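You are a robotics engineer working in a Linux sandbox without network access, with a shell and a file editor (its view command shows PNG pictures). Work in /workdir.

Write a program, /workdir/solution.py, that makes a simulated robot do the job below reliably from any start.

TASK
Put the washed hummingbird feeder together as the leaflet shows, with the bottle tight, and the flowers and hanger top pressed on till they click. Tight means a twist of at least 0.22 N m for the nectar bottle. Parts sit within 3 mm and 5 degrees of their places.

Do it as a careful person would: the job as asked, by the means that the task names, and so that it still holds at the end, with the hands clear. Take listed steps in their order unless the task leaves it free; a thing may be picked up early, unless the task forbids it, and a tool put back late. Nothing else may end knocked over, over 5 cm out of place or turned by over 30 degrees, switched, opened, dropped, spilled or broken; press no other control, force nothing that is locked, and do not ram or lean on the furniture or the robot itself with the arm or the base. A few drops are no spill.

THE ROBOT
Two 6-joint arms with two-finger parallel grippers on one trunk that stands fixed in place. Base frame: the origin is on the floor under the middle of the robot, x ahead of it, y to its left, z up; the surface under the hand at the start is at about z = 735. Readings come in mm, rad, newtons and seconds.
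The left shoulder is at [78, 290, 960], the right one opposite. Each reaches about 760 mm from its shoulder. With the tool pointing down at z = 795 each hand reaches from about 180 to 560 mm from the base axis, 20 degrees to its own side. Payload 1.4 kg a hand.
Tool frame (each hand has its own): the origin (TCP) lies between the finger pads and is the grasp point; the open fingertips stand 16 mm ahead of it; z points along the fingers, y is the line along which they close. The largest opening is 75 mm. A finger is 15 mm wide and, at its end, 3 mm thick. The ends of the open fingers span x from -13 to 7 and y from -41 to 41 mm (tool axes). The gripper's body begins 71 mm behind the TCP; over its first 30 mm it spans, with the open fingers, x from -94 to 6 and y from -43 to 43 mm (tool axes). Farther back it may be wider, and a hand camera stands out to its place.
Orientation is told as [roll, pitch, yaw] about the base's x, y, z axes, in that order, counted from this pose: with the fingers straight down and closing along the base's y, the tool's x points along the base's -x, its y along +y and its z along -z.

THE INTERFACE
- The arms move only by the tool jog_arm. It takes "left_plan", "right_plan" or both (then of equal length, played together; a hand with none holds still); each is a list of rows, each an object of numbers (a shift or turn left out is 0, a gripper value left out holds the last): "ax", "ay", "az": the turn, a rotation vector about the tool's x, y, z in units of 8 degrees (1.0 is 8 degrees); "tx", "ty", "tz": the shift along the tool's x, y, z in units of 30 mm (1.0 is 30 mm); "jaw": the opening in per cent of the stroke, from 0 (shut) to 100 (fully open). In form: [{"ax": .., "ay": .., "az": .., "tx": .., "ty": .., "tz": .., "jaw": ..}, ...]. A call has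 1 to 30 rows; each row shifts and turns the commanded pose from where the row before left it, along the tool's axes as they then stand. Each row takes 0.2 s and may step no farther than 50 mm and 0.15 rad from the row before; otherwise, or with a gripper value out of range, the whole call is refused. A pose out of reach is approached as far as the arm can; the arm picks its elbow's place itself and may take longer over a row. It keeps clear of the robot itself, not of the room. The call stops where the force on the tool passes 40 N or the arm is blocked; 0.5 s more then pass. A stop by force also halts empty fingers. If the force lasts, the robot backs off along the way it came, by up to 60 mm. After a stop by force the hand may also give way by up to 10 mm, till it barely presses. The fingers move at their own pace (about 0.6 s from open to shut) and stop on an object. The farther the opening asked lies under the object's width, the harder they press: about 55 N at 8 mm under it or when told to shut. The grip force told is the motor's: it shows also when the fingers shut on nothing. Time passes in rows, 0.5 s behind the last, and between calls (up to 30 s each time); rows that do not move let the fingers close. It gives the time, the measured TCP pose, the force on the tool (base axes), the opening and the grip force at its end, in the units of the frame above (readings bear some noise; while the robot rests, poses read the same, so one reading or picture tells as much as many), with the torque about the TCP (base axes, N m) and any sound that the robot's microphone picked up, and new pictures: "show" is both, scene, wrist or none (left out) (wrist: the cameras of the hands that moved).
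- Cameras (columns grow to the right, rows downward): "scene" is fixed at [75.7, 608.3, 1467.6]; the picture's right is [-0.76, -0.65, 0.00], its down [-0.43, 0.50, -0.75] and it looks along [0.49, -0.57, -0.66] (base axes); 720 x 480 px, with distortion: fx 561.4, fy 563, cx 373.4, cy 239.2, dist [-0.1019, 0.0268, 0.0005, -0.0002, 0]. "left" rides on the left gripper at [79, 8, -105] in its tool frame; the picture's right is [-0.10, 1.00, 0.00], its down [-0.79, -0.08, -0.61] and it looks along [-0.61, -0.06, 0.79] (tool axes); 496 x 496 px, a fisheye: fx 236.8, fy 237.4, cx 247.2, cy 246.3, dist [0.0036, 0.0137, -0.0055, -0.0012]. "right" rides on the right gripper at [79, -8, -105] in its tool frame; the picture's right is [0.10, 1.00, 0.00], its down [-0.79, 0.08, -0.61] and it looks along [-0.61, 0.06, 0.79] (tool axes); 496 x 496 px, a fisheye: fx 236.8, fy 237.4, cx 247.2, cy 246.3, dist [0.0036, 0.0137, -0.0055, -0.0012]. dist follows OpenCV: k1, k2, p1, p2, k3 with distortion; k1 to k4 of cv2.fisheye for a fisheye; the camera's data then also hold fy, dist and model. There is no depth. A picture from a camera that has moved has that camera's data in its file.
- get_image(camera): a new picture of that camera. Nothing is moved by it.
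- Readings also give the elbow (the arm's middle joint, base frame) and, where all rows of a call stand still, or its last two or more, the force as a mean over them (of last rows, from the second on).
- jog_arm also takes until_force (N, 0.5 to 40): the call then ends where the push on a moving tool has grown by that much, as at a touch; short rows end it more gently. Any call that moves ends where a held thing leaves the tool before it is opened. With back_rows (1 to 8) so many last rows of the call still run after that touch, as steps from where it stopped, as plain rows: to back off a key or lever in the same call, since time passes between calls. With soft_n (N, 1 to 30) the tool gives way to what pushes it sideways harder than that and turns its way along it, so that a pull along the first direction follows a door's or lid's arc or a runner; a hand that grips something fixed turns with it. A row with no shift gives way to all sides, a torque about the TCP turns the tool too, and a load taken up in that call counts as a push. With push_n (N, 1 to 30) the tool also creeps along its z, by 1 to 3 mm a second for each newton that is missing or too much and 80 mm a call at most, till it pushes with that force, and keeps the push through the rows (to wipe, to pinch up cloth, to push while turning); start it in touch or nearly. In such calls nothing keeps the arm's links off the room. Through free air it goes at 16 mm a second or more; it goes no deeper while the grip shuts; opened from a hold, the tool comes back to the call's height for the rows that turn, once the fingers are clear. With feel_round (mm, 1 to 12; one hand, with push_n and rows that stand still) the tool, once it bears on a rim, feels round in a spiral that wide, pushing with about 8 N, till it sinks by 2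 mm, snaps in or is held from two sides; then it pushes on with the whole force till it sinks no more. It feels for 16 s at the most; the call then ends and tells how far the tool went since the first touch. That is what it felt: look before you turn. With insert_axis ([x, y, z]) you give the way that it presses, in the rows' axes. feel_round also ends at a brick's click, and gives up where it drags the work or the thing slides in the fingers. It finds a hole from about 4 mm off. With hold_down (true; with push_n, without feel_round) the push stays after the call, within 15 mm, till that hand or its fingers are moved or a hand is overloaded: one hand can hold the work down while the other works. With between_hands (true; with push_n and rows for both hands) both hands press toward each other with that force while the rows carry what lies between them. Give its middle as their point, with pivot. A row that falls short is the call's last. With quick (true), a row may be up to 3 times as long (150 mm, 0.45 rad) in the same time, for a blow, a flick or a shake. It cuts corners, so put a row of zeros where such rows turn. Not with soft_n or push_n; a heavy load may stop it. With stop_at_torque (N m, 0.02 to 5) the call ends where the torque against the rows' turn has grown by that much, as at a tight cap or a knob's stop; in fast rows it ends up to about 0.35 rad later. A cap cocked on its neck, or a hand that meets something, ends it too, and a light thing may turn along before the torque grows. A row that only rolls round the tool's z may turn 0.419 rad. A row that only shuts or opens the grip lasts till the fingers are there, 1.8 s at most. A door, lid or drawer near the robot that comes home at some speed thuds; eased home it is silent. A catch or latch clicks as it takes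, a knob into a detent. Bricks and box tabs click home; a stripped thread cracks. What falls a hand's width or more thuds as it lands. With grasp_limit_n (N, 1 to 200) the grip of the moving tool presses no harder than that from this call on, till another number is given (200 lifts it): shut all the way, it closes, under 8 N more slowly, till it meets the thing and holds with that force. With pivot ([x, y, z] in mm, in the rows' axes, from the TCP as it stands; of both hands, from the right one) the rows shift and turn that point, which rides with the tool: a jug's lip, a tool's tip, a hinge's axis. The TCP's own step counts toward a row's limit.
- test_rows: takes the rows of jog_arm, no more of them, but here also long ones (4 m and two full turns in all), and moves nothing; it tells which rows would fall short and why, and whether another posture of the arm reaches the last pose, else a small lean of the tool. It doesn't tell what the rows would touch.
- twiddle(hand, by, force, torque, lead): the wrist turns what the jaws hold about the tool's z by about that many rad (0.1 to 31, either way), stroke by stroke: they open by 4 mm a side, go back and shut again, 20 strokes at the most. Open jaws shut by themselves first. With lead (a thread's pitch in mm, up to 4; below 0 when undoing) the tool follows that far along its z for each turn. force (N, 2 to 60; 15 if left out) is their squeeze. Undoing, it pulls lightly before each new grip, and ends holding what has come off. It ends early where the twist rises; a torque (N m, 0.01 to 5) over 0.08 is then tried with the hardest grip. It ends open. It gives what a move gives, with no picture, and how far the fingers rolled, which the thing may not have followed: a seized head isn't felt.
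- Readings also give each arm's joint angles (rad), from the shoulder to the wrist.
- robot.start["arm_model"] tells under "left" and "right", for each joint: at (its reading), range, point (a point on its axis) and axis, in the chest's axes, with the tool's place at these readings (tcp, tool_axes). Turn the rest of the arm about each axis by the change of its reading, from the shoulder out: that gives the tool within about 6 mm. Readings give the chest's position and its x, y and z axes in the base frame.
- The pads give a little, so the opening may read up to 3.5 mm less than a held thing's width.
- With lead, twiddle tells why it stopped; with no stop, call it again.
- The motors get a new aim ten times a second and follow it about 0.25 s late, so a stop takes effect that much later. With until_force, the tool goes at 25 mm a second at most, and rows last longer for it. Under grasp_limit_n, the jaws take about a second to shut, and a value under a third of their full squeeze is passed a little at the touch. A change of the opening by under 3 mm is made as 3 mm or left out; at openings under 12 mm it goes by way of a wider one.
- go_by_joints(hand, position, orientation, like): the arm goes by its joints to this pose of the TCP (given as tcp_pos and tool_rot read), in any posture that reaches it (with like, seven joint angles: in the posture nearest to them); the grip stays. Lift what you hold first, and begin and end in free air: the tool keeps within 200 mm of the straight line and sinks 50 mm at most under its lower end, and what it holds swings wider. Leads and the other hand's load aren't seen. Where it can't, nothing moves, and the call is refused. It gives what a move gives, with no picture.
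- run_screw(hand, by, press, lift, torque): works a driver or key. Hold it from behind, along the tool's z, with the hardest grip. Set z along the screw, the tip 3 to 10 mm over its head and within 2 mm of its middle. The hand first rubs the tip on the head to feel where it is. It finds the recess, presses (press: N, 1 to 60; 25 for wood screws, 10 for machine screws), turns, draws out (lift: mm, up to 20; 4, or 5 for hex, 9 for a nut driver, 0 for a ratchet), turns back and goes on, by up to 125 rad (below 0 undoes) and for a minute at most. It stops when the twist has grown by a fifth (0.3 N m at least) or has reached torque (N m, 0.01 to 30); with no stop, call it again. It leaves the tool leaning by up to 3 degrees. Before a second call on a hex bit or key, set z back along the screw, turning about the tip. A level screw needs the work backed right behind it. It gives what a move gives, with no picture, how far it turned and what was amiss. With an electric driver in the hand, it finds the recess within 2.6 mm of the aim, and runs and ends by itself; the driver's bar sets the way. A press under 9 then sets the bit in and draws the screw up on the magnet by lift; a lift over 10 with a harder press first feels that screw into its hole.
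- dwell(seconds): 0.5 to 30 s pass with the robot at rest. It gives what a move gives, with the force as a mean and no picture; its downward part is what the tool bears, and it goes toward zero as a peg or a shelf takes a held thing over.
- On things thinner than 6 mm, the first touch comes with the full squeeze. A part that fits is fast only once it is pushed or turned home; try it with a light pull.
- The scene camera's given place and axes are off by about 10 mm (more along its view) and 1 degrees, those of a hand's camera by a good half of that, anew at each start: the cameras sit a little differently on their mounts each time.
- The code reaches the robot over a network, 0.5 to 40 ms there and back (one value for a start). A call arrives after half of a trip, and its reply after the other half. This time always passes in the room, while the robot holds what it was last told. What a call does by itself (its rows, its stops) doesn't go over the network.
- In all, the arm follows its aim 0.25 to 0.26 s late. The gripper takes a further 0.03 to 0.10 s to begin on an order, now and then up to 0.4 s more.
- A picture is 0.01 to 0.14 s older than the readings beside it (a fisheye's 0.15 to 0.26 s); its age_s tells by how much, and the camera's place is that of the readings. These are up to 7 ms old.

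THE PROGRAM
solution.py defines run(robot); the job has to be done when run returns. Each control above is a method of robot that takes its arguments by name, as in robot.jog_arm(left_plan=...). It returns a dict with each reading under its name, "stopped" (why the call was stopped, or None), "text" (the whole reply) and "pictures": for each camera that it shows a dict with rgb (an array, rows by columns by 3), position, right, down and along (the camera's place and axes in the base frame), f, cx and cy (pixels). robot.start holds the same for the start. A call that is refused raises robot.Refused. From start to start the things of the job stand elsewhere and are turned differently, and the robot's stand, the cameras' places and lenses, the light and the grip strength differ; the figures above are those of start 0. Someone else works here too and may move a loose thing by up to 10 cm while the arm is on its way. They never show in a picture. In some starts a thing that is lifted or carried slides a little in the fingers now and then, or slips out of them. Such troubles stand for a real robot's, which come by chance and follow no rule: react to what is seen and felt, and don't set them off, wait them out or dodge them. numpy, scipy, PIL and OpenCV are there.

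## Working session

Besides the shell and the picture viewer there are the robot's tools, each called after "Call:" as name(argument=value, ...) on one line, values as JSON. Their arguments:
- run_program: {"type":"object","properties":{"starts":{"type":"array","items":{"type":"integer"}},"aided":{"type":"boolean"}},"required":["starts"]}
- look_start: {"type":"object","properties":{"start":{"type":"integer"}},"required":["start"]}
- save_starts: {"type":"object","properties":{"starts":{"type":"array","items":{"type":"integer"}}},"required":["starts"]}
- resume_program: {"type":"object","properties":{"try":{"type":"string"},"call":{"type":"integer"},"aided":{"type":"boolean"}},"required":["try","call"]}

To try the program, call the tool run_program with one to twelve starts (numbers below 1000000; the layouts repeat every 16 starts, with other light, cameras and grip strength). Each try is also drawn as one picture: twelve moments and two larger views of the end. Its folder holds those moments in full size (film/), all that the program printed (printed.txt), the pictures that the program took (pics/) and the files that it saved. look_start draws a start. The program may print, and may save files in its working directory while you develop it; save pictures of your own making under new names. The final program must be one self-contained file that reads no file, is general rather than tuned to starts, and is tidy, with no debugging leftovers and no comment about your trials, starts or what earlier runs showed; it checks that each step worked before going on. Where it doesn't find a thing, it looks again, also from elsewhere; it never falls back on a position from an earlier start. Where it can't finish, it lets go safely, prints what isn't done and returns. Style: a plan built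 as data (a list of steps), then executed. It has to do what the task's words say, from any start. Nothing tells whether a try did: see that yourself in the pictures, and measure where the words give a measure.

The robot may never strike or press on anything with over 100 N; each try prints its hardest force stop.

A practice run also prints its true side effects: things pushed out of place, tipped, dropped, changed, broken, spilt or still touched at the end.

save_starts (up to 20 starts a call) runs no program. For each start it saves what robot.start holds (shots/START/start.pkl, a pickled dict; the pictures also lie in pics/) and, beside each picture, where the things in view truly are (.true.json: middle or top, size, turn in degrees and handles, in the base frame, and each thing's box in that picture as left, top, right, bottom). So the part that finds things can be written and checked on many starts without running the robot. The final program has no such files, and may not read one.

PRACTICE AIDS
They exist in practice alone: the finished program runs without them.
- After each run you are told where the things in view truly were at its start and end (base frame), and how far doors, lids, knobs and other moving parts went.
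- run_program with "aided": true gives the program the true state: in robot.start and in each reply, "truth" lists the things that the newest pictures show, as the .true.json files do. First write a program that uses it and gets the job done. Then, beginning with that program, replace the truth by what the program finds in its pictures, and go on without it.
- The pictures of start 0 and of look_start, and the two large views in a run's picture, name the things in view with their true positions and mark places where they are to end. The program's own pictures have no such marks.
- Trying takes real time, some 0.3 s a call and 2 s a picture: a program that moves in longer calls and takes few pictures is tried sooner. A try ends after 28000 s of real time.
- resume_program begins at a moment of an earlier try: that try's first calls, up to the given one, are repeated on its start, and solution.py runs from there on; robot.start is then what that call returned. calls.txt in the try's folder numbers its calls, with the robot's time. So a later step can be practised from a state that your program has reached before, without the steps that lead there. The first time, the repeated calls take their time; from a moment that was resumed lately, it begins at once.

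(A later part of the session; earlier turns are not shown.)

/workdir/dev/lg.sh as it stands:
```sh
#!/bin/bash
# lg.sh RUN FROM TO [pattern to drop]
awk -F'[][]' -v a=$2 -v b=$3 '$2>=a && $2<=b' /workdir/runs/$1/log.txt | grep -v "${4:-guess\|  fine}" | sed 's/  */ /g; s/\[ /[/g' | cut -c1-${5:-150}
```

Call:
resume_program(try="035_start0", call=1152, aided=true)

```text
start 0: the program ran to its end; ended at 2170 s after 91 calls; force stops 1, the hardest at 40 N; side effects: none; picture: runs/040_start0/film.png
truly, at the start (base frame, mm): nectar dish middle [613.0, -9.0, 773.0], turned 98.0 degrees; feeder cover middle [640.0, 235.0, 758.0], turned -90.0 degrees; perch middle [518.0, 305.0, 754.0], turned 180.0 degrees; perch middle [366.0, 256.0, 742.0], turned -111.0 degrees; perch middle [577.0, 127.0, 754.0], turned -78.0 degrees; perch middle [431.0, 265.0, 754.0], turned -18.0 degrees; perch middle [498.0, 375.0, 747.0], turned -30.0 degrees; perch middle [353.0, -66.0, 742.0], turned 100.0 degrees; feeding flower middle [515.0, -201.0, 755.0], turned -163.0 degrees; feeding flower middle [477.0, -289.0, 755.0], turned 21.0 degrees; feeding flower middle [498.0, -393.0, 743.0], turned 173.0 degrees; feeding flower middle [601.0, -395.0, 743.0], turned 34.0 degrees; feeding flower middle [391.0, -262.0, 743.0], turned -143.0 degrees; feeding flower middle [517.0, -337.0, 755.0], turned -179.0 degrees; nectar bottle middle [655.0, -200.0, 814.0], turned -90.0 degrees; hanger top middle [602.0, -273.0, 769.0], turned -9.0 degrees
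truly, at the end (base frame, mm): nectar dish middle [472.0, -21.0, 773.0], turned 21.0 degrees; feeder cover middle [473.0, -21.0, 777.0], turned 81.0 degrees; perch middle [545.0, -78.0, 758.0], turned -38.0 degrees; perch middle [387.0, -55.0, 758.0], turned -158.0 degrees; perch middle [400.0, 36.0, 758.0], turned 143.0 degrees; perch middle [459.0, -112.0, 758.0], turned -99.0 degrees; perch middle [558.0, 13.0, 758.0], turned 23.0 degrees; perch middle [486.0, 71.0, 758.0], turned 82.0 degrees; feeding flower middle [516.0, -4.0, 784.0], turned -34.0 degrees; feeding flower middle [509.0, -50.0, 784.0], turned 115.0 degrees; feeding flower middle [436.0, 9.0, 784.0], turned 48.0 degrees; feeding flower middle [429.0, -38.0, 784.0], turned -73.0 degrees; feeding flower middle [480.0, 26.0, 784.0], turned -15.0 degrees; feeding flower middle [465.0, -67.0, 784.0], turned 36.0 degrees; nectar bottle middle [472.0, -21.0, 855.0], turned 94.0 degrees; hanger top middle [472.0, -21.0, 932.0], turned -32.0 degrees
click the hanger top onto the bottle: there is no clear way
```

```bash
cd /workdir; dev/lg.sh 040_start0 1152 1600 "guess\|  fine\|feeder" | head -120
```

```text
[1152] ==== STEP screw the bottle tight t 0 cpu 1 wall 0
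[1152] stroke right 0.74 [0. -6.8 96.2] 15.00
[1164] twist 21.00 [2.6 -0.3 0.6 -0.1 -0.1 0.8] [3.1 2.3 5.3] [-90. 140. 90.] 0.12
[1165] twist 42.00 [-1.6 -1.4 -0.3 -0.4 0.1 -0.2] [0. -1.4 1.8] [-60. -70. 120.] 0.14
[1166] twist 63.00 [-1. -1. 0.1 -0.3 0. 0.3] [0.9 -0.6 4.4] [-70. 100. 150.] 0.17
[1167] twist 84.00 [0.5 -2. 0.1 -0.4 0.1 -0.4] [-2.2 -2. 2.3] [-150. 90. 90.] 0.11
[1168] twist 105.00 [-0.4 -2.7 0.2 -0.5 0. 0.3] [0.6 -1.1 2.4] [-110. 170. 90.] 0.11
[1173] stroked False -0.11 0.46 [0.4 -3.4 0.4 0. 0. 15. ]
[1183] twist 5 [-0.5 -0.7 -1.3 -0.2 0. 2.1] [2.8 1.1 26.1] [10. 670. 310.] 0.36
[1184] twist 10 [-0.1 -0.4 0.1 -0.1 -0.1 1.1] [1.9 -0.1 25.3] [-80. 520. 470.] 0.52
[1185] twist 15 [0.3 -0.6 -0.1 -0. -0.1 -0.3] [0.2 -1. 24.7] [20. 220. 430.] 0.47
[1190] stroked True -0.32 0.48 [-0.3 -0.6 -0.1 -0. -0. -10.3]
[1192] ==== STEP click the hanger top onto the bottle t 2079.50 cpu 4 wall 44
[1192] leg hanger [588.4 -257.8 779. ] 0.23 right 0.79 0 [459.6 -17. 927.6] 20.12 19.91
[1195] seen hanger [597.5 -264.1 767.7] 0.41 0.62 was -inf
[1195] found [7.9 -6.5 -10.3 -0.5 0.4 0. ]
[1195] raw [1.2 0.1 -0.9]
[1201] follow hanger 0.67 0.71 171 [-0.2 0.1 -0.6 -0.2 0.8 -11.3]
[1201] at [-1.1 0.1 0. 0. 0.8 -0.2]
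[1202] width 54.60 55
[1204] follow hanger 0.58 0.61 155 [0.2 0.2 0.2 -0. 0.3 -0.5]
[1205] MISHAP there is no clear way
[1205] ==== STEP click the hanger top onto the bottle t 2101.50 cpu 10 wall 61
[1208] follow hanger 0.41 0.41 157 [0. 0.1 0. -2. -0.8 -5.3]
[1214] seen hanger [323. -242.8 757.8] 0.50 0.50 was -inf
[1214] leg hanger [323.5 -242.6 756.4] 0.50 right 2.27 0 [459.9 -16.8 930.4] 20.44 19.91
[1217] seen hanger [324.7 -242.1 755.5] 0.56 0.41 was -inf
[1217] found [0.5 -0.9 0.3 0. -0.2 -0. ]
[1217] raw [0.7 1.4 -1.2]
[1220] follow hanger 0.43 0.44 187 [-0.9 0.9 0.6 -0.5 0.3 3.9]
[1220] at [-0.5 0.4 0.9 -0.6 0. 0. ]
[1221] width 53.90 55
[1223] follow hanger 0.49 0.50 167 [0.1 0.2 0.4 0.1 0.5 -0.9]
[1225] follow hanger 0.56 0.56 172 [-0.2 0.1 -0.2 0.5 0.4 -11.2]
[1225] enter 0 0 [-2.6 -1.1 30.9 0.8 0.7 -0. ] [-0.5 -0.6 -0.2]
[1227] follow hanger 0.64 0.65 170 [0. -0.1 -0.1 -0.7 -0.1 -2.9]
[1227] enter 1 0 [0.3 0.9 11.9 -1.2 -0.2 0. ] [0.5 0.1 -0.8]
[1229] follow hanger 0.66 0.66 170 [0. -0. -0. -0.1 -0. -0. ]
[1229] enter 2 0 [0.3 -0.5 16.4 -1.2 -0.4 0. ] [0.6 0.6 0.7]
[1231] follow hanger 0.64 0.64 170 [0. 0. 0. -0. -0.1 -0.6]
[1231] enter 10 1 [-0.3 -0.3 2.5 -1. -0.7 0. ] [1.3 -0.2 0.1]
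[1232] press [-1.4 -0.9 1.3] [459.4 -17.5 930.2]
[1233] press [-1.9 -1.5 3.5] [459.2 -17.7 929.4]
[1234] press [-0.8 -0.2 6.1] [458.5 -17. 928.7]
[1235] press [0.9 0.6 11.3] [458.8 -17.4 928. ]
[1236] press [-0.8 -0.7 11.6] [458.2 -17.5 926.9]
[1237] press [-0.7 -0.2 15.5] [457.8 -17.1 926.4]
[1238] press [-1.3 -0.9 18.5] [456.5 -17.2 925.4]
[1239] t=2164.6 right n=2 {} p=[456.8 -18.1 923.7] F=[-0.6, -0.7, 19.2] M=[0.23, -0.07, 0.08] w=53.8 stop=None {'heard': 'snap'}
[1239] press [-0.6 -0.7 19.2] [456.8 -18.1 923.7]
[1243] follow hanger 0.60 0.61 182 [-0.1 0.4 0.3 0.1 0. 1.9]
[1243] seated ('hanger', 0) [-0.1 0.4 0.3 0.1 0. -0. ]
```

```bash
cd /workdir && wc -l dev/src/*.py && cat dev/src/a_geom.py dev/src/b_parts.py
```

```text
  214 dev/src/a_geom.py
   70 dev/src/b_parts.py
  194 dev/src/c_vision.py
  235 dev/src/d_arm.py
  124 dev/src/e_world.py
  244 dev/src/f_plan.py
  201 dev/src/g_find.py
  104 dev/src/h_start.py
  114 dev/src/i_look.py
  327 dev/src/j_hands.py
  154 dev/src/k_job.py
 1981 total
import itertools
from collections import namedtuple
from contextlib import suppress
from functools import lru_cache

import cv2
import numpy as np
from scipy.optimize import least_squares
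from scipy.spatial import ConvexHull
from scipy.spatial.transform import Rotation

# ---------------------------------------------------------------------------
# Frames (4 x 4 matrices, millimetres)
# ---------------------------------------------------------------------------

rad = np.radians
norm = np.linalg.norm
X, Y, Z = np.eye(3)


def frame(R=np.eye(3), p=(0, 0, 0)):
    T = np.zeros(np.broadcast_shapes(np.shape(R)[:-2], np.shape(p)[:-1]) + (4, 4))
    T[..., :3, :3], T[..., :3, 3], T[..., 3, 3] = R, p, 1
    return T


def shift(*p):
    return frame(p=p[0] if len(p) == 1 else p)


def rot(v):
    return Rotation.from_rotvec(np.array(v, float)).as_matrix()


def turn(v):
    return frame(rot(v))


def rotvec(R):
    return Rotation.from_matrix(R[..., :3, :3]).as_rotvec()


def trued(T):
    """The frame, rid of rounding errors."""
    return frame(rot(rotvec(T)), T[:3, 3])


def inv(T):
    back = np.swapaxes(T[..., :3, :3], -1, -2)
    return frame(back, -(back @ T[..., :3, 3:])[..., 0])


def apply(T, p):
    """Points moved by one frame, or by each of several."""
    return np.asarray(p, float) @ np.swapaxes(T[..., :3, :3], -1, -2) + (T[:3, 3] if T.ndim == 2 else T[:, None, :3, 3])


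def unit(v):
    return v / np.maximum(norm(v, axis=-1, keepdims=True), 1e-12)


def angle(a, b):
    return np.degrees(np.arccos(np.clip(unit(a) @ unit(b), -1, 1)))


def heading(T):
    return np.arctan2(T[1, 0] - T[0, 1], T[0, 0] + T[1, 1])


def swing(a, b):
    """The shortest rotation that takes direction a to direction b."""
    axis = np.cross(a, b)
    if norm(axis) < 1e-9:
        axis = np.cross(a, [0.6, 0.48, 0.64])
    return rot(unit(axis) * rad(angle(a, b)))


def nudge(T, d):
    """T shifted by d[:3] and turned about its own origin by d[3:]."""
    return frame(rot(d[3:]) @ T[:3, :3], T[:3, 3] + d[:3])


def gap(A, B):
    """The nudge that takes A to B."""
    return np.concatenate([B[..., :3, 3] - A[..., :3, 3], rotvec(B @ inv(A))], -1)


def spread(mm, deg, R=None):
    """Covariance of a nudge, from its deviations along and about the axes R."""
    s = np.r_[np.broadcast_to(mm, 3), rad(np.broadcast_to(deg, 3))]
    B = np.kron(np.eye(2), np.eye(3) if R is None else R[:3, :3])
    return B @ np.diag(s ** 2) @ B.T


# ---------------------------------------------------------------------------
# Shapes: unions of convex solids, with the edges that show in a picture
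# ---------------------------------------------------------------------------

WHITE, GREEN, YELLOW, RED, BLACK, CLEAR = range(6)


def ring(r, z, n=24, phase=0.0, at=(0, 0)):
    a = phase + np.arange(n) * 2 * np.pi / n
    return np.c_[at[0] + r * np.cos(a), at[1] + r * np.sin(a), np.full(n, z)]


def lathe(profile, n=24, phase=0.0, at=(0, 0)):
    return np.vstack([ring(r, z, n, phase, at) for r, z in profile])


def box(xs, ys, zs):
    return np.array(list(itertools.product(xs, ys, zs)), float)


def around(n, corners):
    return [apply(turn(Z * 2 * np.pi * k / n), corners) for k in range(n)]


class Solid:
    """A convex body: the hull of its corners."""

    def __init__(self, corners):
        self.corners = corners
        self.hull = ConvexHull(corners)
        _, first = np.unique(self.hull.equations.round(4) + 0.0, axis=0, return_index=True)
        self.planes = self.hull.equations[first]
        self.middle = (corners.min(0) + corners.max(0)) / 2
        self.radius = norm(corners - self.middle, axis=1).max()

    def distance(self, p):
        """How far points lie outside (a lower bound); negative inside."""
        return (p @ self.planes[:, :3].T + self.planes[:, 3]).max(-1)

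    def crossed(self, eye, p, grow):
        """Whether the sight lines from eye to the points pass through the body."""
        at_eye = self.planes[:, :3] @ eye + self.planes[:, 3] - grow
        rate = (p - eye) @ self.planes[:, :3].T
        t = -at_eye / np.where(abs(rate) < 1e-9, 1e-9, rate)
        entry = np.where(rate < 0, t, 0).max(1)
        return entry < np.minimum(np.where(rate >= 0, t, 1).min(1), 1)

    def edges(self):
        """(end, end, normal, normal) for each edge between two faces."""
        hull = self.hull
        for f, (corners, others) in enumerate(zip(hull.simplices, hull.neighbors)):
            for k, g in enumerate(others):
                n1, n2 = hull.equations[f, :3], hull.equations[g, :3]
                if f < g and n1 @ n2 < 0.9998:
                    yield *self.corners[np.delete(corners, k)], n1, n2


EDGE = np.dtype([("p", float, 3), ("along", float, 3), ("n1", float, 3), ("n2", float, 3),
                 ("colour", int), ("sharp", bool), ("hole", bool)])


class Shape:
    """Solids as (corners, colour); holes as (outline, normal of the face that they open on)."""

    def __init__(self, solids, holes=(), step=2.0, seam=0.01):
        self.solids = [Solid(corners) for corners, _ in solids]
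        self.colours = [colour for _, colour in solids]
        rows = []
        for solid, colour in zip(self.solids, self.colours):
            for a, b, n1, n2 in solid.edges():
                rows += [(p, unit(b - a), n1, n2, colour, n1 @ n2 < 0.6 and colour != BLACK, False) for p in self.dots(a, b, step)]
        edges = np.array(rows, EDGE)
        free = np.ones(len(edges), bool)
        for solid in self.solids:
            for n in (edges["n1"], edges["n2"]):
                free &= solid.distance(edges["p"] + 0.2 * n) > seam
        rows = []
        for outline, n in holes:
            for a, b in zip(outline, np.roll(outline, 1, 0)):
                outward = unit((a + b) / 2 - outline.mean(0))
                rows += [(p, unit(b - a), n, -outward, WHITE, True, True) for p in self.dots(a, b, step)]
        self.edges = np.concatenate([edges[free], np.array(rows, EDGE)])
        self.corners = np.vstack([s.corners for s in self.solids])
        self.middle = (self.corners.min(0) + self.corners.max(0)) / 2
        self.radius = norm(self.corners - self.middle, axis=1).max()

    @staticmethod
    def dots(a, b, step):
        n = max(1, int(norm(b - a) / step))
        return [a + (b - a) * (k + 0.5) / n for k in range(n)]

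    @classmethod
    def joined(cls, placed):
        """One shape out of (shape, pose) pairs."""
        whole = cls.__new__(cls)
        whole.solids = [Solid(apply(pose, solid.corners)) for shape, pose in placed for solid in shape.solids]
        whole.colours = [colour for shape, _ in placed for colour in shape.colours]
        whole.edges = np.concatenate([shape.edges for shape, _ in placed])
        poses = np.concatenate([[pose] * len(shape.edges) for shape, pose in placed])
        for field in ("p", "along", "n1", "n2"):
            whole.edges[field] = np.einsum("nij,nj->ni", poses[:, :3, :3], whole.edges[field])
        whole.edges["p"] += poses[:, :3, 3]
        return whole

    def hides(self, eye, p, grow=-0.15):
        """Which points the shape hides from the eye (all in the shape's frame)."""
        hidden = np.zeros(len(p), bool)
        rays = unit(p - eye)
        for solid, colour in zip(self.solids, self.colours):
            to = solid.middle - eye
            near = np.flatnonzero(~hidden & (to @ to - (rays @ to) ** 2 < (solid.radius + grow + 1) ** 2))
            if len(near) and colour != CLEAR:
                hidden[near] = solid.crossed(eye, p[near], grow)
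        return hidden

    def distance(self, p):
        return np.min([s.distance(p) for s in self.solids], axis=0)


from devlog import log, trace, sketch, keep, keep_view, checkpoint, S  # dev
from a_geom import *  # dev
# The parts. Each has its origin at the middle of its underside, with z up as it is assembled.

HEX = 1 / np.cos(np.pi / 6)
PEG_RADIUS, PIN_RADIUS = 80.0, 47.0
THREAD, PITCH = 9.0, 3.0  # the bottle runs down so far, so far a turn


def make_dish():
    inner, outer = 61.8, 65.1
    wall = np.array([[r, s * r * np.tan(np.pi / 6), z] for r in (inner, outer) for s in (-1, 1) for z in (0, 25.1)])
    solids = [lathe([(inner * HEX, 0), (inner * HEX, 3)], 6, np.pi / 6), lathe([(10.9, 3), (10.9, 51.5), (9.9, 52.5)])]
    solids += around(6, wall) + around(6, box((outer, 90), (-7.9, 7.9), (0, 3.1)))
    solids += around(6, box((PEG_RADIUS - 2.8, PEG_RADIUS + 2.8), (-2.8, 2.8), (3.1, 19.2)))
    return Shape([(s, WHITE) for s in solids], step=2.5)


def make_cover():
    plate = lathe([(68.8 * HEX, 0), (68.8 * HEX, 9.2), (67.8 * HEX, 10.1)], 6, np.pi / 6)
    studs = [lathe([(18.9, 10.1), (18.9, 22)], 32), *around(6, lathe([(4, 10.1), (4, 17.2), (3.2, 18)], 16, at=(PIN_RADIUS, 0)))]
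    feet = [ring(18.9, 10.1, 32), *around(6, ring(4, 10.1, 12, at=(PIN_RADIUS, 0)))]
    return Shape([(plate, RED)] + [(s, WHITE) for s in studs], [(h, Z) for h in (ring(11.8, 22), *feet)], step=2.5)


def make_perch():
    bar = apply(shift(29.1, 0, 3.1) @ turn(X * np.pi / 2), lathe([(2.6, -18.7), (3.4, -17.9), (3.4, 17.9), (2.6, 18.7)], 16))
    solids = [box((-7.95, 7.95), (-7.95, 7.95), (0, 15)), box((7.95, 29.1), (-2.9, 2.9), (0.1, 5)), bar]
    holes = [(ring(3.65 * 2 ** 0.5, z, 4, np.pi / 4), n) for z, n in ((15, Z), (0, -Z))]
    return Shape([(s, GREEN) for s in solids], holes, step=1.2)


def make_flower():
    solids = [lathe([(8.7, 0), (8.7, 11.9)])] + around(5, lathe([(8.22, 11.9), (8.22, 16.4)], 36, at=(5.92, 0)))
    return Shape([(s, YELLOW) for s in solids], [(ring(4.4, 0), -Z), (ring(4.4, 16.4), Z)], step=1.2)


def make_bottle():
    solids = [(lathe([(21.2, 0), (21.2, 15.3)], 32), RED), (lathe([(5.1, 122), (5.1, 132.8), (4.1, 133.8)], 16), RED),
              (lathe([(16, 15.3), (28, 40.5), (28, 111), (20, 122)], 32), CLEAR)]
    return Shape(solids, [(ring(12, 0), -Z)])


def make_hanger():
    hoop = [apply(shift(0, 0, 30.4) @ turn(Y * k * np.pi / 8) @ shift(10, 0, 0), ring(2.4, 0, 12)) for k in range(17)]
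    solids = [lathe([(28, 0), (28, 8.4), (17.6, 15.3), (5, 20.9)], 40)] + [np.vstack(pair) for pair in zip(hoop, hoop[1:])]
    return Shape([(s, RED) for s in solids], step=1.5, seam=0.12)


SHAPES = {"dish": make_dish(), "cover": make_cover(), "perch": make_perch(),
          "flower": make_flower(), "bottle": make_bottle(), "hanger": make_hanger()}
ROUND = ("flower", "hanger", "bottle")
FOLD = {"dish": 6, "cover": 6, "perch": 1, "flower": 24, "bottle": 24, "hanger": 24}  # like positions in a full turn


def aligned(kind, pose, like):
    """The pose, turned about its axis to the like position that is nearest to another."""
    spin, step = heading(inv(pose) @ like), 2 * np.pi / FOLD[kind]
    return pose @ turn(Z * (spin if kind in ROUND else step * round(spin / step)))


# Where each part goes: the part that carries it, how many seats there are, where the first lies,
# how high above its seat the part stands if it misses its peg, and whether it clicks home.
Joint = namedtuple("Joint", "base count at ledge clicks")
JOINTS = {
    "perch": Joint("dish", 6, (PEG_RADIUS, 0, 3.1), 16.1, False),
    "cover": Joint("dish", 1, (0, 0, 19), 27.5, False),
    "flower": Joint("cover", 6, (PIN_RADIUS, 0, 10.1), 7.9, True),
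    "bottle": Joint("dish", 1, (0, 0, 41), 11.5, False),
    "hanger": Joint("bottle", 1, (0, 0, 122), 11.8, True),
}
```

```bash
cd /workdir && cat dev/src/c_vision.py dev/src/d_arm.py
```

```text
from a_geom import *  # dev
# ---------------------------------------------------------------------------
# Pictures, and fitting a shape's edges to them
# ---------------------------------------------------------------------------

# Rows: brightness, and mixes of r, g, b that stand out on green, yellow and red plastic.
CHANNELS = np.array([[0.3, 0.5, 0.2], [-1, 1, 0], [-0.5, 1, -0.5], [1, -1, 0]], np.float32)

EDGE_NOISE = 0.7  # px; neighbouring edge points err together

Fit = namedtuple("Fit", "pose cov score count")


def camera_pose(picture):
    return trued(frame(np.array([picture["right"], picture["down"], picture["along"]]).T, picture["position"]))


class View:
    """A picture and the pose of its camera (x right, y down, z ahead)."""

    def __init__(self, picture, pose, white=(180, 180, 180)):
        self.rgb = np.asarray(picture["rgb"])
        self.balance(white)
        self.pose = pose
        self.focal = np.array([picture["f"], picture.get("fy", picture["f"])])
        self.centre = np.array([picture["cx"], picture["cy"]])
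        self.dist = np.array(picture["dist"], float)
        self.fisheye = picture["model"] == "fisheye"
        self.screens = []  # (shape, pose, margin) of what stands in the way
        linear = 180 * (self.rgb / np.float32(180)) ** 2.2  # blur leaves edges in their place only in linear light
        smooth = cv2.GaussianBlur(linear, (0, 0), 0.6) @ CHANNELS.T
        self.slopes = [cv2.Scharr(smooth, cv2.CV_32F, *d) / 32 for d in ((1, 0), (0, 1))]
        self.light = 2.2 * cv2.GaussianBlur(smooth[..., 0], (0, 0), 1.5) + 8

    def balance(self, white):
        self.hsv = cv2.cvtColor((self.rgb / white).astype(np.float32), cv2.COLOR_RGB2HSV)

    def project(self, p):
        q = apply(inv(self.pose), p)
        r = np.maximum(norm(q[..., :2], axis=-1, keepdims=True), 1e-9)
        k = self.dist
        if self.fisheye:
            a = np.minimum(np.arctan2(r, q[..., 2:]), 1.5)
            bent = a * np.polyval([k[3], k[2], k[1], k[0], 1], a * a)
        else:
            a = np.minimum(r / np.maximum(q[..., 2:], 1e-6), 1.5)
            bent = a * np.polyval([k[4], k[1], k[0], 1], a * a)
        return q[..., :2] / r * bent * self.focal + self.centre

    def rays(self, uv):
        uv = np.asarray(uv, float).reshape(-1, 1, 2)
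        K = np.array([[self.focal[0], 0, self.centre[0]], [0, self.focal[1], self.centre[1]], [0, 0, 1]])
        flat = (cv2.fisheye.undistortPoints if self.fisheye else cv2.undistortPoints)(uv, K, self.dist)
        return unit(np.c_[flat[:, 0], np.ones(len(uv))]) @ self.pose[:3, :3].T

    def on_level(self, uv, z):
        """Where the sight lines through pixels meet the height z."""
        rays, eye = self.rays(uv), self.pose[:3, 3]
        return eye + rays * (z - eye[2]) / np.minimum(rays[:, 2:], -1e-3)

    def inside(self, uv):
        height, width = self.rgb.shape[:2]
        ok = (uv > 3).all(-1) & (uv[..., 0] < width - 4) & (uv[..., 1] < height - 4)
        return ok & (norm(uv - self.centre, axis=-1) < 258) if self.fisheye else ok

    def sees(self, p):
        ok = self.inside(self.project(p))
        for shape, pose, margin in self.screens:
            back = inv(pose)
            ok[ok] = ~shape.hides(apply(back, self.pose[:3, 3]), apply(back, p[ok]), margin)
        return ok

    def sample(self, image, uv):
        uv = uv.astype(np.float32)
        return cv2.remap(image, uv[..., 0], uv[..., 1], cv2.INTER_LINEAR, borderMode=cv2.BORDER_REPLICATE)


class Outline:
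    """The edge points of a shape that a view shows, and how they move with the shape."""

    def __init__(self, view, shape, pose, most=400):
        eye = apply(inv(pose), view.pose[:3, 3])
        e = shape.edges
        sight = unit(eye - e["p"])
        c1, c2 = (sight * e["n1"]).sum(1), (sight * e["n2"]).sum(1)
        rim = (c1 > 0) != (c2 > 0)
        crease = e["sharp"] & (np.minimum(c1, c2) > 0.12)
        index = np.flatnonzero(np.where(e["hole"], c1 > 0.2, rim | crease))
        index = index[view.sees(apply(pose, e["p"][index]))]
        index = index[~shape.hides(eye, e["p"][index])]
        self.count = len(index)
        if len(index) > most:
            index = index[np.linspace(0, len(index) - 1, most).astype(int)]
        e, c1, c2, rim = e[index], c1[index], c2[index], rim[index]
        self.view, self.index, self.edges, self.rim = view, index, e, rim & ~e["hole"]
        # "face" is the visible (else the upper) face; the picture normal points off it.
        up1, up2 = e["n1"] @ pose[2, :3], e["n2"] @ pose[2, :3]
        first = (e["hole"] | np.where(rim, c1 > 0, up1 > up2))[:, None]
        face, other = np.where(first, e["n1"], e["n2"]), np.where(first, e["n2"], e["n1"])
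        off = unit(other - face * (other * face).sum(1, keepdims=True))
        outward = np.where(self.rim[:, None], face + other, off) @ pose[:3, :3].T
        self.lit = e["hole"] | (e["sharp"] & (e["colour"] == WHITE) & (face @ pose[2, :3] > 0.8))
        p = apply(pose, e["p"])
        self.uv = view.project(p)
        slope = np.stack([view.project(p + 0.01 * d) - self.uv for d in np.eye(3)], -1) / 0.01
        self.along = unit(np.einsum("nij,nj->ni", slope, e["along"] @ pose[:3, :3].T))
        self.normal = self.along[:, ::-1] * [1, -1]
        self.normal *= np.where(np.einsum("ni,nij,nj->n", self.normal, slope, outward) < 0, -1, 1)[:, None]
        pull = np.einsum("ni,nij->nj", self.normal, slope)
        self.J = np.c_[pull, np.cross(p - pose[:3, 3], pull)]

    def peaks(self, offsets):
        """Where along its normal the picture looks like each edge, and how much."""
        view, colour = self.view, self.edges["colour"]
        uv = self.uv[:, None] + offsets[None, :, None] * self.normal[:, None]
        gx, gy = (sum(view.sample(g, uv + d * self.along[:, None]) for d in (-1, 0, 1)) / 3 for g in view.slopes)
        across = gx * self.normal[:, :1, None] + gy * self.normal[:, 1:, None]
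        lengthwise = gx * self.along[:, :1, None] + gy * self.along[:, 1:, None]
        bright = across[..., 0]
        bright = np.where(self.lit[:, None], -bright, abs(bright))
        bright = np.where((colour == BLACK)[:, None] & self.rim[:, None], across[..., 0], bright)
        bright = np.maximum(bright - 0.5 * abs(lengthwise[..., 0]), 0)
        rows, tinted = np.arange(len(colour)), np.isin(colour, (GREEN, YELLOW, RED))
        channel = np.where(tinted, colour, 0)
        tint = -across[rows, :, channel] - 0.5 * abs(lengthwise[rows, :, channel])
        mixed = np.maximum(tint + 0.4 * bright, 0)
        strength = np.where((tinted & self.rim)[:, None], mixed, np.where(tinted[:, None], 0.7, 1) * bright)
        a, b, c = strength[:, :-2], strength[:, 1:-1], strength[:, 2:]
        peak = (b > a) & (b >= c)
        place = offsets[1:-1] + (offsets[1] - offsets[0]) * 0.5 * (a - c) / np.minimum(a - 2 * b + c, -1e-9) * peak
        b = b / view.sample(view.light, uv[:, 1:-1])
        return place, peak * b ** 2 / (b ** 2 + 0.02 ** 2) * (b / (b + 0.05) + 0.6) / 1.4


def fit_shape(views, shape, pose, cov, start=None, search=True):
    """The pose near (pose, cov) at which the shape's edges best match the views."""
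    prior, weight = pose, np.linalg.inv(cov)
    pose = prior if start is None else start
    rng = np.random.default_rng(0)
    stages = ([2.5, 0.9] if search else []) + [None, None, None]
    for blur, stage in zip((2.0, 1.2, 1.5, 0.8, 0.6)[-len(stages):], stages):
        outlines = [o for o in (Outline(v, shape, pose) for v in views) if len(o.uv)]
        if sum(len(o.uv) for o in outlines) < 12:
            return Fit(prior, cov, 0.0, 0)
        J = np.vstack([o.J for o in outlines])
        sigma = np.sqrt(np.einsum("ni,ij,nj->n", J, cov, J))
        reach = np.ceil(np.clip(stage * np.percentile(sigma, 80), 4, 32)) if stage else 4
        offsets = np.arange(-reach, reach + 0.1, 0.5)
        place, mass = map(np.vstack, zip(*(o.peaks(offsets) for o in outlines)))
        away = gap(prior, pose)
        if stage:
            step = vote(J, mass, offsets[1:-1], cov * (stage / 2.5) ** 2, weight, away, blur, rng)
        else:
            step = np.zeros(6)
            for _ in range(4):
                miss = place - (J @ step)[:, None]
                like = mass * np.exp(-0.5 * (miss / blur) ** 2)
                best = like.argmax(1)[:, None]
                w, target = (np.take_along_axis(a, best, 1)[:, 0] for a in (like, place))
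                info = (J.T * w) @ J / EDGE_NOISE ** 2 + weight
                step = np.linalg.solve(info, (J.T * w) @ target / EDGE_NOISE ** 2 - weight @ away)
        pose = nudge(pose, step)
    return Fit(pose, np.linalg.inv(info), float(w.mean()), sum(o.count for o in outlines))


def best_fit(views, shape, pose, cov, tries):
    """The best of several fits, begun at the pose and at random places round it."""
    steps = np.random.default_rng(0).multivariate_normal(np.zeros(6), cov, tries, method="eigh")
    steps[0] = 0
    fits = [fit_shape(views, shape, pose, cov, search=False)] + [fit_shape(views, shape, pose, cov, nudge(pose, step)) for step in steps]
    return max(fits, key=lambda fit: fit.score)


def vote(J, mass, offsets, cov, weight, away, blur, rng, tries=1500):
    """Random search for the nudge that lays most edge points on picture edges."""
    keep = np.linspace(0, len(J) - 1, min(len(J), 200)).astype(int)
    J, mass = J[keep].astype(np.float32), mass[keep]
    middle, rows = np.zeros(6), np.arange(len(J))
    for width in (2.0 * blur, 1.5 * blur, 1.2 * blur, blur, 0.8 * blur):
        field = np.zeros(mass.shape, np.float32)
        for k in range(-int(5 * width), int(5 * width) + 1):
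            lo, hi = max(k, 0), mass.shape[1] + min(k, 0)
            if hi > lo:
                field[:, lo:hi] = np.maximum(field[:, lo:hi], mass[:, lo - k:hi - k] * np.exp(-0.125 * (k / width) ** 2))
        field[:, [0, -1]] = 0
        steps = np.vstack([middle, rng.multivariate_normal(middle, cov, tries, method="eigh")])
        cells = np.clip(np.rint((steps.astype(np.float32) @ J.T - offsets[0]) * 2), 0, len(offsets) - 1).astype(int)
        total = steps + away
        score = field[rows, cells].mean(1) - 0.004 * ((total @ weight) * total).sum(1)
        best = steps[np.argsort(-score)[:30]]
        middle = best[0]
        cov = (best - middle).T @ (best - middle) / len(best) * 0.7 + cov * 0.03
    return middle

from c_vision import *  # dev
# ---------------------------------------------------------------------------
# The arms
# ---------------------------------------------------------------------------

AXES = (2, 1, 1, 1, 0, 2)
LINKS = np.array([[20.4, 0, 0], [0, 0, 264], [-59.9, 0, 245], [0.4, 0, 74.5], [0, 0, 0], [44, 0, 165.7]])
MASSES = np.array([0, 1.47, 0.98, 0.47, 0.4, 0.7])
FOREARM, STRAIGHT = norm(LINKS[2]), np.arctan2(59.9, 245)
LOWEST = np.array([-2.5, -1.53, STRAIGHT + 0.1, -1.53, -1.53, -2.05])
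HIGHEST = np.array([2.5, 2.05, 3.05, 1.53, 1.53, 2.05])
DOWN = np.diag([-1.0, 1, -1])
STIFFNESS = np.array([80, 80, 80, 10, 10, 10]) * 1000.0  # N mm a radian
WIDEST = 75.0

# What the robot keeps its hands from, counted from a shoulder with y outward: the beam that carries the arms, and
# upright posts (x, y, top, radius) for the arm's own foot and the other arm at home. The hand counts as balls.
BEAM = np.array([105, 130, -100])
POSTS = np.array([[0, 0, 0, 65], [0, -600, 400, 65], [170, -740, 400, 70]])
BALLS = np.array([[84, 0, -115, 25], [-38, 0, -65, 75], [-40, 0, -175, 42], [-55, 0, -235, 25], [-17, 0, -15, 47]])

# What parts the true arm from its readings: joint offsets, the joints' give per N m, a shift of the shoulder.
USUAL_FLAWS = np.r_[np.zeros(6), rad([0, 0.06, 0.01, 0.4, 0.5, 2.0]), np.zeros(3)]
FLAW_SPREAD = np.r_[rad([2, 1.5, 1.5, 4, 4, 4]), rad([0.01, 0.02, 0.03, 0.15, 0.5, 0.5]), 15, 15, 15]


def about(axis, a):
    """Rotations about a coordinate axis by an array of angles."""
    i, j = (axis + 1) % 3, (axis + 2) % 3
    R = np.zeros(np.shape(a) + (3, 3))
    R[..., axis, axis] = 1
    R[..., i, i] = R[..., j, j] = np.cos(a)
    R[..., j, i], R[..., i, j] = np.sin(a), -np.sin(a)
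    return R


def chain(q):
    """The tool's pose from the shoulder, and a point and the direction of each joint's axis."""
    R, p, points, axes = np.eye(3), np.zeros(q.shape[:-1] + (3,)), [], []
    for k, axis in enumerate(AXES):
        R = R @ about(axis, q[..., k])
        points.append(p)
        axes.append(R[..., axis])
        p = p + R @ LINKS[k]
    return frame(R, p), points, axes


def forward(q):
    return chain(q)[0]


def weight(q):
    """The torque of the arm's weight on each joint."""
    tool, points, axes = chain(q)
    middles = [(a + b) / 2 for a, b in zip(points, points[1:])] + [(tool @ [-30, 0, -90, 1])[..., :3]]
    levers = [sum(MASSES[m] * (middles[m] - points[k]) for m in range(k, 6)) for k in range(6)]
    return np.stack([(np.cross(r, -0.00981 * Z) * a).sum(-1) for r, a in zip(levers, axes)], -1)


def inverse(T):
    """Joint angles for tool poses; the elbow comes out straight where they are out of reach."""
    wrist = T[..., :3, 3] - T[..., :3, :3] @ LINKS[5]
    yaw = np.arctan2(wrist[..., 1], wrist[..., 0])
    M = about(2, -yaw) @ T[..., :3, :3]
    pitch = np.arctan2(M[..., 0, 2], M[..., 2, 2]) % (2 * np.pi)
    w = (about(2, -yaw) @ wrist[..., None])[..., 0] - about(1, pitch) @ LINKS[3] - LINKS[0]
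    upper = LINKS[1, 2]
    bend = np.arccos(np.clip(((w * w).sum(-1) - upper ** 2 - FOREARM ** 2) / (2 * upper * FOREARM), -1, 1))
    lift = np.arctan2(w[..., 0], w[..., 2]) - np.arctan2(FOREARM * np.sin(bend), upper + FOREARM * np.cos(bend))
    return np.stack([yaw, lift, bend + STRAIGHT, pitch - lift - bend - STRAIGHT,
                     -np.arcsin(np.clip(M[..., 1, 2], -1, 1)), np.arctan2(M[..., 1, 0], M[..., 1, 1])], -1)


def upright(azimuth, lean, roll=0.0):
    """A tool orientation: fingers leaning from straight down toward an azimuth, rolled about themselves."""
    return about(2, azimuth) @ about(1, -lean) @ DOWN @ about(2, roll)


# The hand in the tool's frame. Finger sections: z, back face x, thickness.
FINGER = [(16, -4.3, 2.5), (6, -16.1, 4.3), (-5, -25.5, 5.7), (-20, -37.6, 10.3), (-36, -50.5, 17), (-52, -67.3, 23.2)]
TIP = 16.0


@lru_cache(None)
def make_hand(width):
    cuts = [box((back, 6 + 0.02 * (TIP - z)), (width / 2 + 0.04 * (TIP - z), width / 2 + thick), (z,)) for z, back, thick in FINGER]
    solids = [np.vstack(pair) * [1, s, 1] for pair in zip(cuts, cuts[1:]) for s in (1, -1)]
    half = max(43, width / 2 + 24)
    hand = Shape([(s, BLACK) for s in solids + [box((-94, 7), (-half, half), (-100, -62))]], step=1.0, seam=0.15)
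    hand.edges = hand.edges[hand.edges["p"][:, 2] > -45]
    return hand


class Mishap(Exception):
    """Something did not go as it should; the step is taken up again from what is then seen."""


class Arm:
    """One arm: its readings, where its hand truly is, and its moves. Poses are the true tool's."""

    def __init__(self, robot, name):
        self.robot, self.name = robot, name
        self.side = 1 if name == "left" else -1
        self.root = np.add(robot.start["chest position"], (60, 300 * self.side, 0))
        self.flaws = USUAL_FLAWS
        self.rounds = []  # the sightings from which the flaws were reckoned
        self.white = np.full(3, 180.0)  # the colour of the grey mat in this hand's camera
        self.held = self.in_hand = None  # the part in the fingers, and its pose in the tool's frame
        self.clicks = 0  # how many it has heard
        self.read(robot.start)
        self.aim, self.adrift = self.q, True  # the joint angles last commanded, and whether they are in doubt
        self.mount = inv(shift(self.root) @ forward(self.q)) @ camera_pose(robot.start["pictures"][name])

    def read(self, reply):
        R = Rotation.from_euler("xyz", reply[self.name + "_tool_rot"]).as_matrix() @ DOWN
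        self.q = inverse(frame(R, reply[self.name + "_tcp_pos"] - self.root))
        self.width = reply[self.name + "_width"]
        self.force, self.moment = np.array(reply[self.name + "_ft_force"]), np.array(reply[self.name + "_moment"])
        self.clicks += "snap" in str(reply.get("heard"))

    def tool(self, q, flaws=None):
        flaws = self.flaws if flaws is None else flaws
        return shift(self.root + flaws[12:]) @ forward(q + flaws[:6] + flaws[6:12] * weight(q))

    def joints(self, T):
        """The readings at which the tool truly has these poses; past a limit where it cannot."""
        true = inverse(shift(-self.root - self.flaws[12:]) @ T)
        q = true - self.flaws[:6] - self.flaws[6:12] * weight(true)
        q[..., 2] = np.where(true[..., 2] < LOWEST[2], STRAIGHT, q[..., 2])
        return q

    def leeway(self, q):
        """How far joint angles stay from their nearest limit (rad); 150 mm of room to the robot's body count as 1."""
        p = apply(forward(q), BALLS[:, :3]) * (1, self.side, 1)
        rooms = [norm(np.maximum(p - BEAM, 0), axis=-1)]
        rooms += [norm(np.maximum(p - (x, y, top), (-1e4, -1e4, 0)), axis=-1) - radius for x, y, top, radius in POSTS]
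        return np.minimum(np.minimum(q - LOWEST, HIGHEST - q).min(-1), (np.min(rooms, 0) - BALLS[:, 3]).min(-1) / 150)

    @property
    def pose(self):
        return self.tool(self.q)

    def jog(self, rows, **options):
        try:
            reply = self.robot.jog_arm(**{self.name + "_plan": rows}, **options)
        except self.robot.Refused as why:
            raise Mishap(f"a move was refused ({why})") from why
        self.read(reply)
        trace(self, rows, options, reply)  # dev
        why = reply["stopped"] or next((key for key in reply if "out of reach" in key), None)
        if why:
            self.aim, self.adrift = self.q, True
            raise Mishap(f"the {self.name} arm stopped ({why})")
        return reply

    def anchor(self):
        """Makes the commanded pose, which a stop leaves only roughly known, certain again."""
        T = shift(self.root) @ forward(self.aim)
        with suppress(self.robot.Refused):
            self.read(self.robot.go_by_joints(hand=self.name, position=T[:3, 3].tolist(),
                                              orientation=Rotation.from_matrix(T[:3, :3] @ DOWN).as_euler("xyz").tolist()))
            self.adrift = False

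    def command(self, aims):
        """Commands joint angles, one row each, or more where they lie far apart."""
        aims = np.clip(aims, LOWEST - 0.03, HIGHEST + 0.03)
        aims = np.vstack([sweep(a, b, 36) for a, b in zip([self.aim, *aims], aims)] + [np.zeros((0, 6))])
        for first in range(0, len(aims), 30):
            some = aims[first:first + 30]
            poses = forward(np.vstack([self.aim, some]))
            self.jog([row(step) for step in inv(poses[:-1]) @ poses[1:]])
            self.aim = some[-1]

    def follow(self, path):
        """Moves through joint angles, the command staying as far ahead of the readings as it is."""
        self.command(path + self.aim - self.q)

    def travel(self, path):
        """Moves through joint angles, the command's lead fading on the way."""
        self.command(path + np.linspace(self.aim - self.q, 0, len(path) + 1)[1:])

    def glide(self, goal, pace=10.0):
        """Moves in a straight line, pace millimetres a row."""
        path = self.joints(line(self.pose, goal, pace))
        if self.leeway(path).min() < -0.03:
            raise Mishap("a place is out of reach")
        self.follow(path)

    def settle(self, goal, within=0.9, tries=6):
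        """Corrects for the joints' friction until the tool rests at the goal."""
        for _ in range(tries):
            miss = gap(self.pose, goal)
            if norm(miss * [1, 1, 1, 30, 30, 30]) < within:
                break
            self.glide(nudge(self.pose, 0.8 * miss))

    def lead(self, force, point):
        """How far the command must lead the joints for a point of the tool to press with a force."""
        motion = gap(self.pose, self.tool(self.q + 1e-5 * np.eye(6))) / 1e-5
        return motion @ np.r_[force, np.cross(point - self.pose[:3, 3], force)] / STIFFNESS

    def twist(self, point):
        """The torque on the tool about the vertical through a point (N m)."""
        return self.moment[2] + np.cross(self.pose[:3, 3] - point, self.force)[2] / 1000

    def jaws(self, width):
        self.jog([{"jaw": float(np.clip(100 * width / WIDEST, 0, 100))}, {}, {}])

    def look(self):
        picture = self.jog([{}, {}], show="wrist")["pictures"][self.name]
        view = View(picture, self.pose @ self.mount, self.white)
        view.screens.append((make_hand(round(self.width)), self.pose, 1.0))
        keep_view(self, picture, view)  # dev
        return view


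def row(step):
    turned, shifted = np.degrees(rotvec(step)) / 8, step[:3, 3] / 30
    return dict(zip(("ax", "ay", "az", "tx", "ty", "tz"), map(float, (*turned, *shifted))))


def line(start, goal, pace):
    whole = gap(start, goal)
    n = int(max(norm(whole[:3]) / pace, norm(whole[3:]) / (0.006 * pace))) + 1
    return np.array([nudge(start, whole * k / n) for k in range(1, n + 1)])


def sweep(a, b, pace=30.0):
    """Joint angles from a to b, in steps of at most pace millimetres and with no joint much faster."""
    for n in itertools.count(int(abs(b - a).max() / (0.0036 * pace)) + 1):
        path = np.linspace(a, b, n + 1)
        T = forward(path)
        steps = inv(T[:-1]) @ T[1:]
        if norm(steps[:, :3, 3], axis=1).max() < pace and norm(rotvec(steps), axis=1).max() < 0.004 * pace:
            return path[1:]
```

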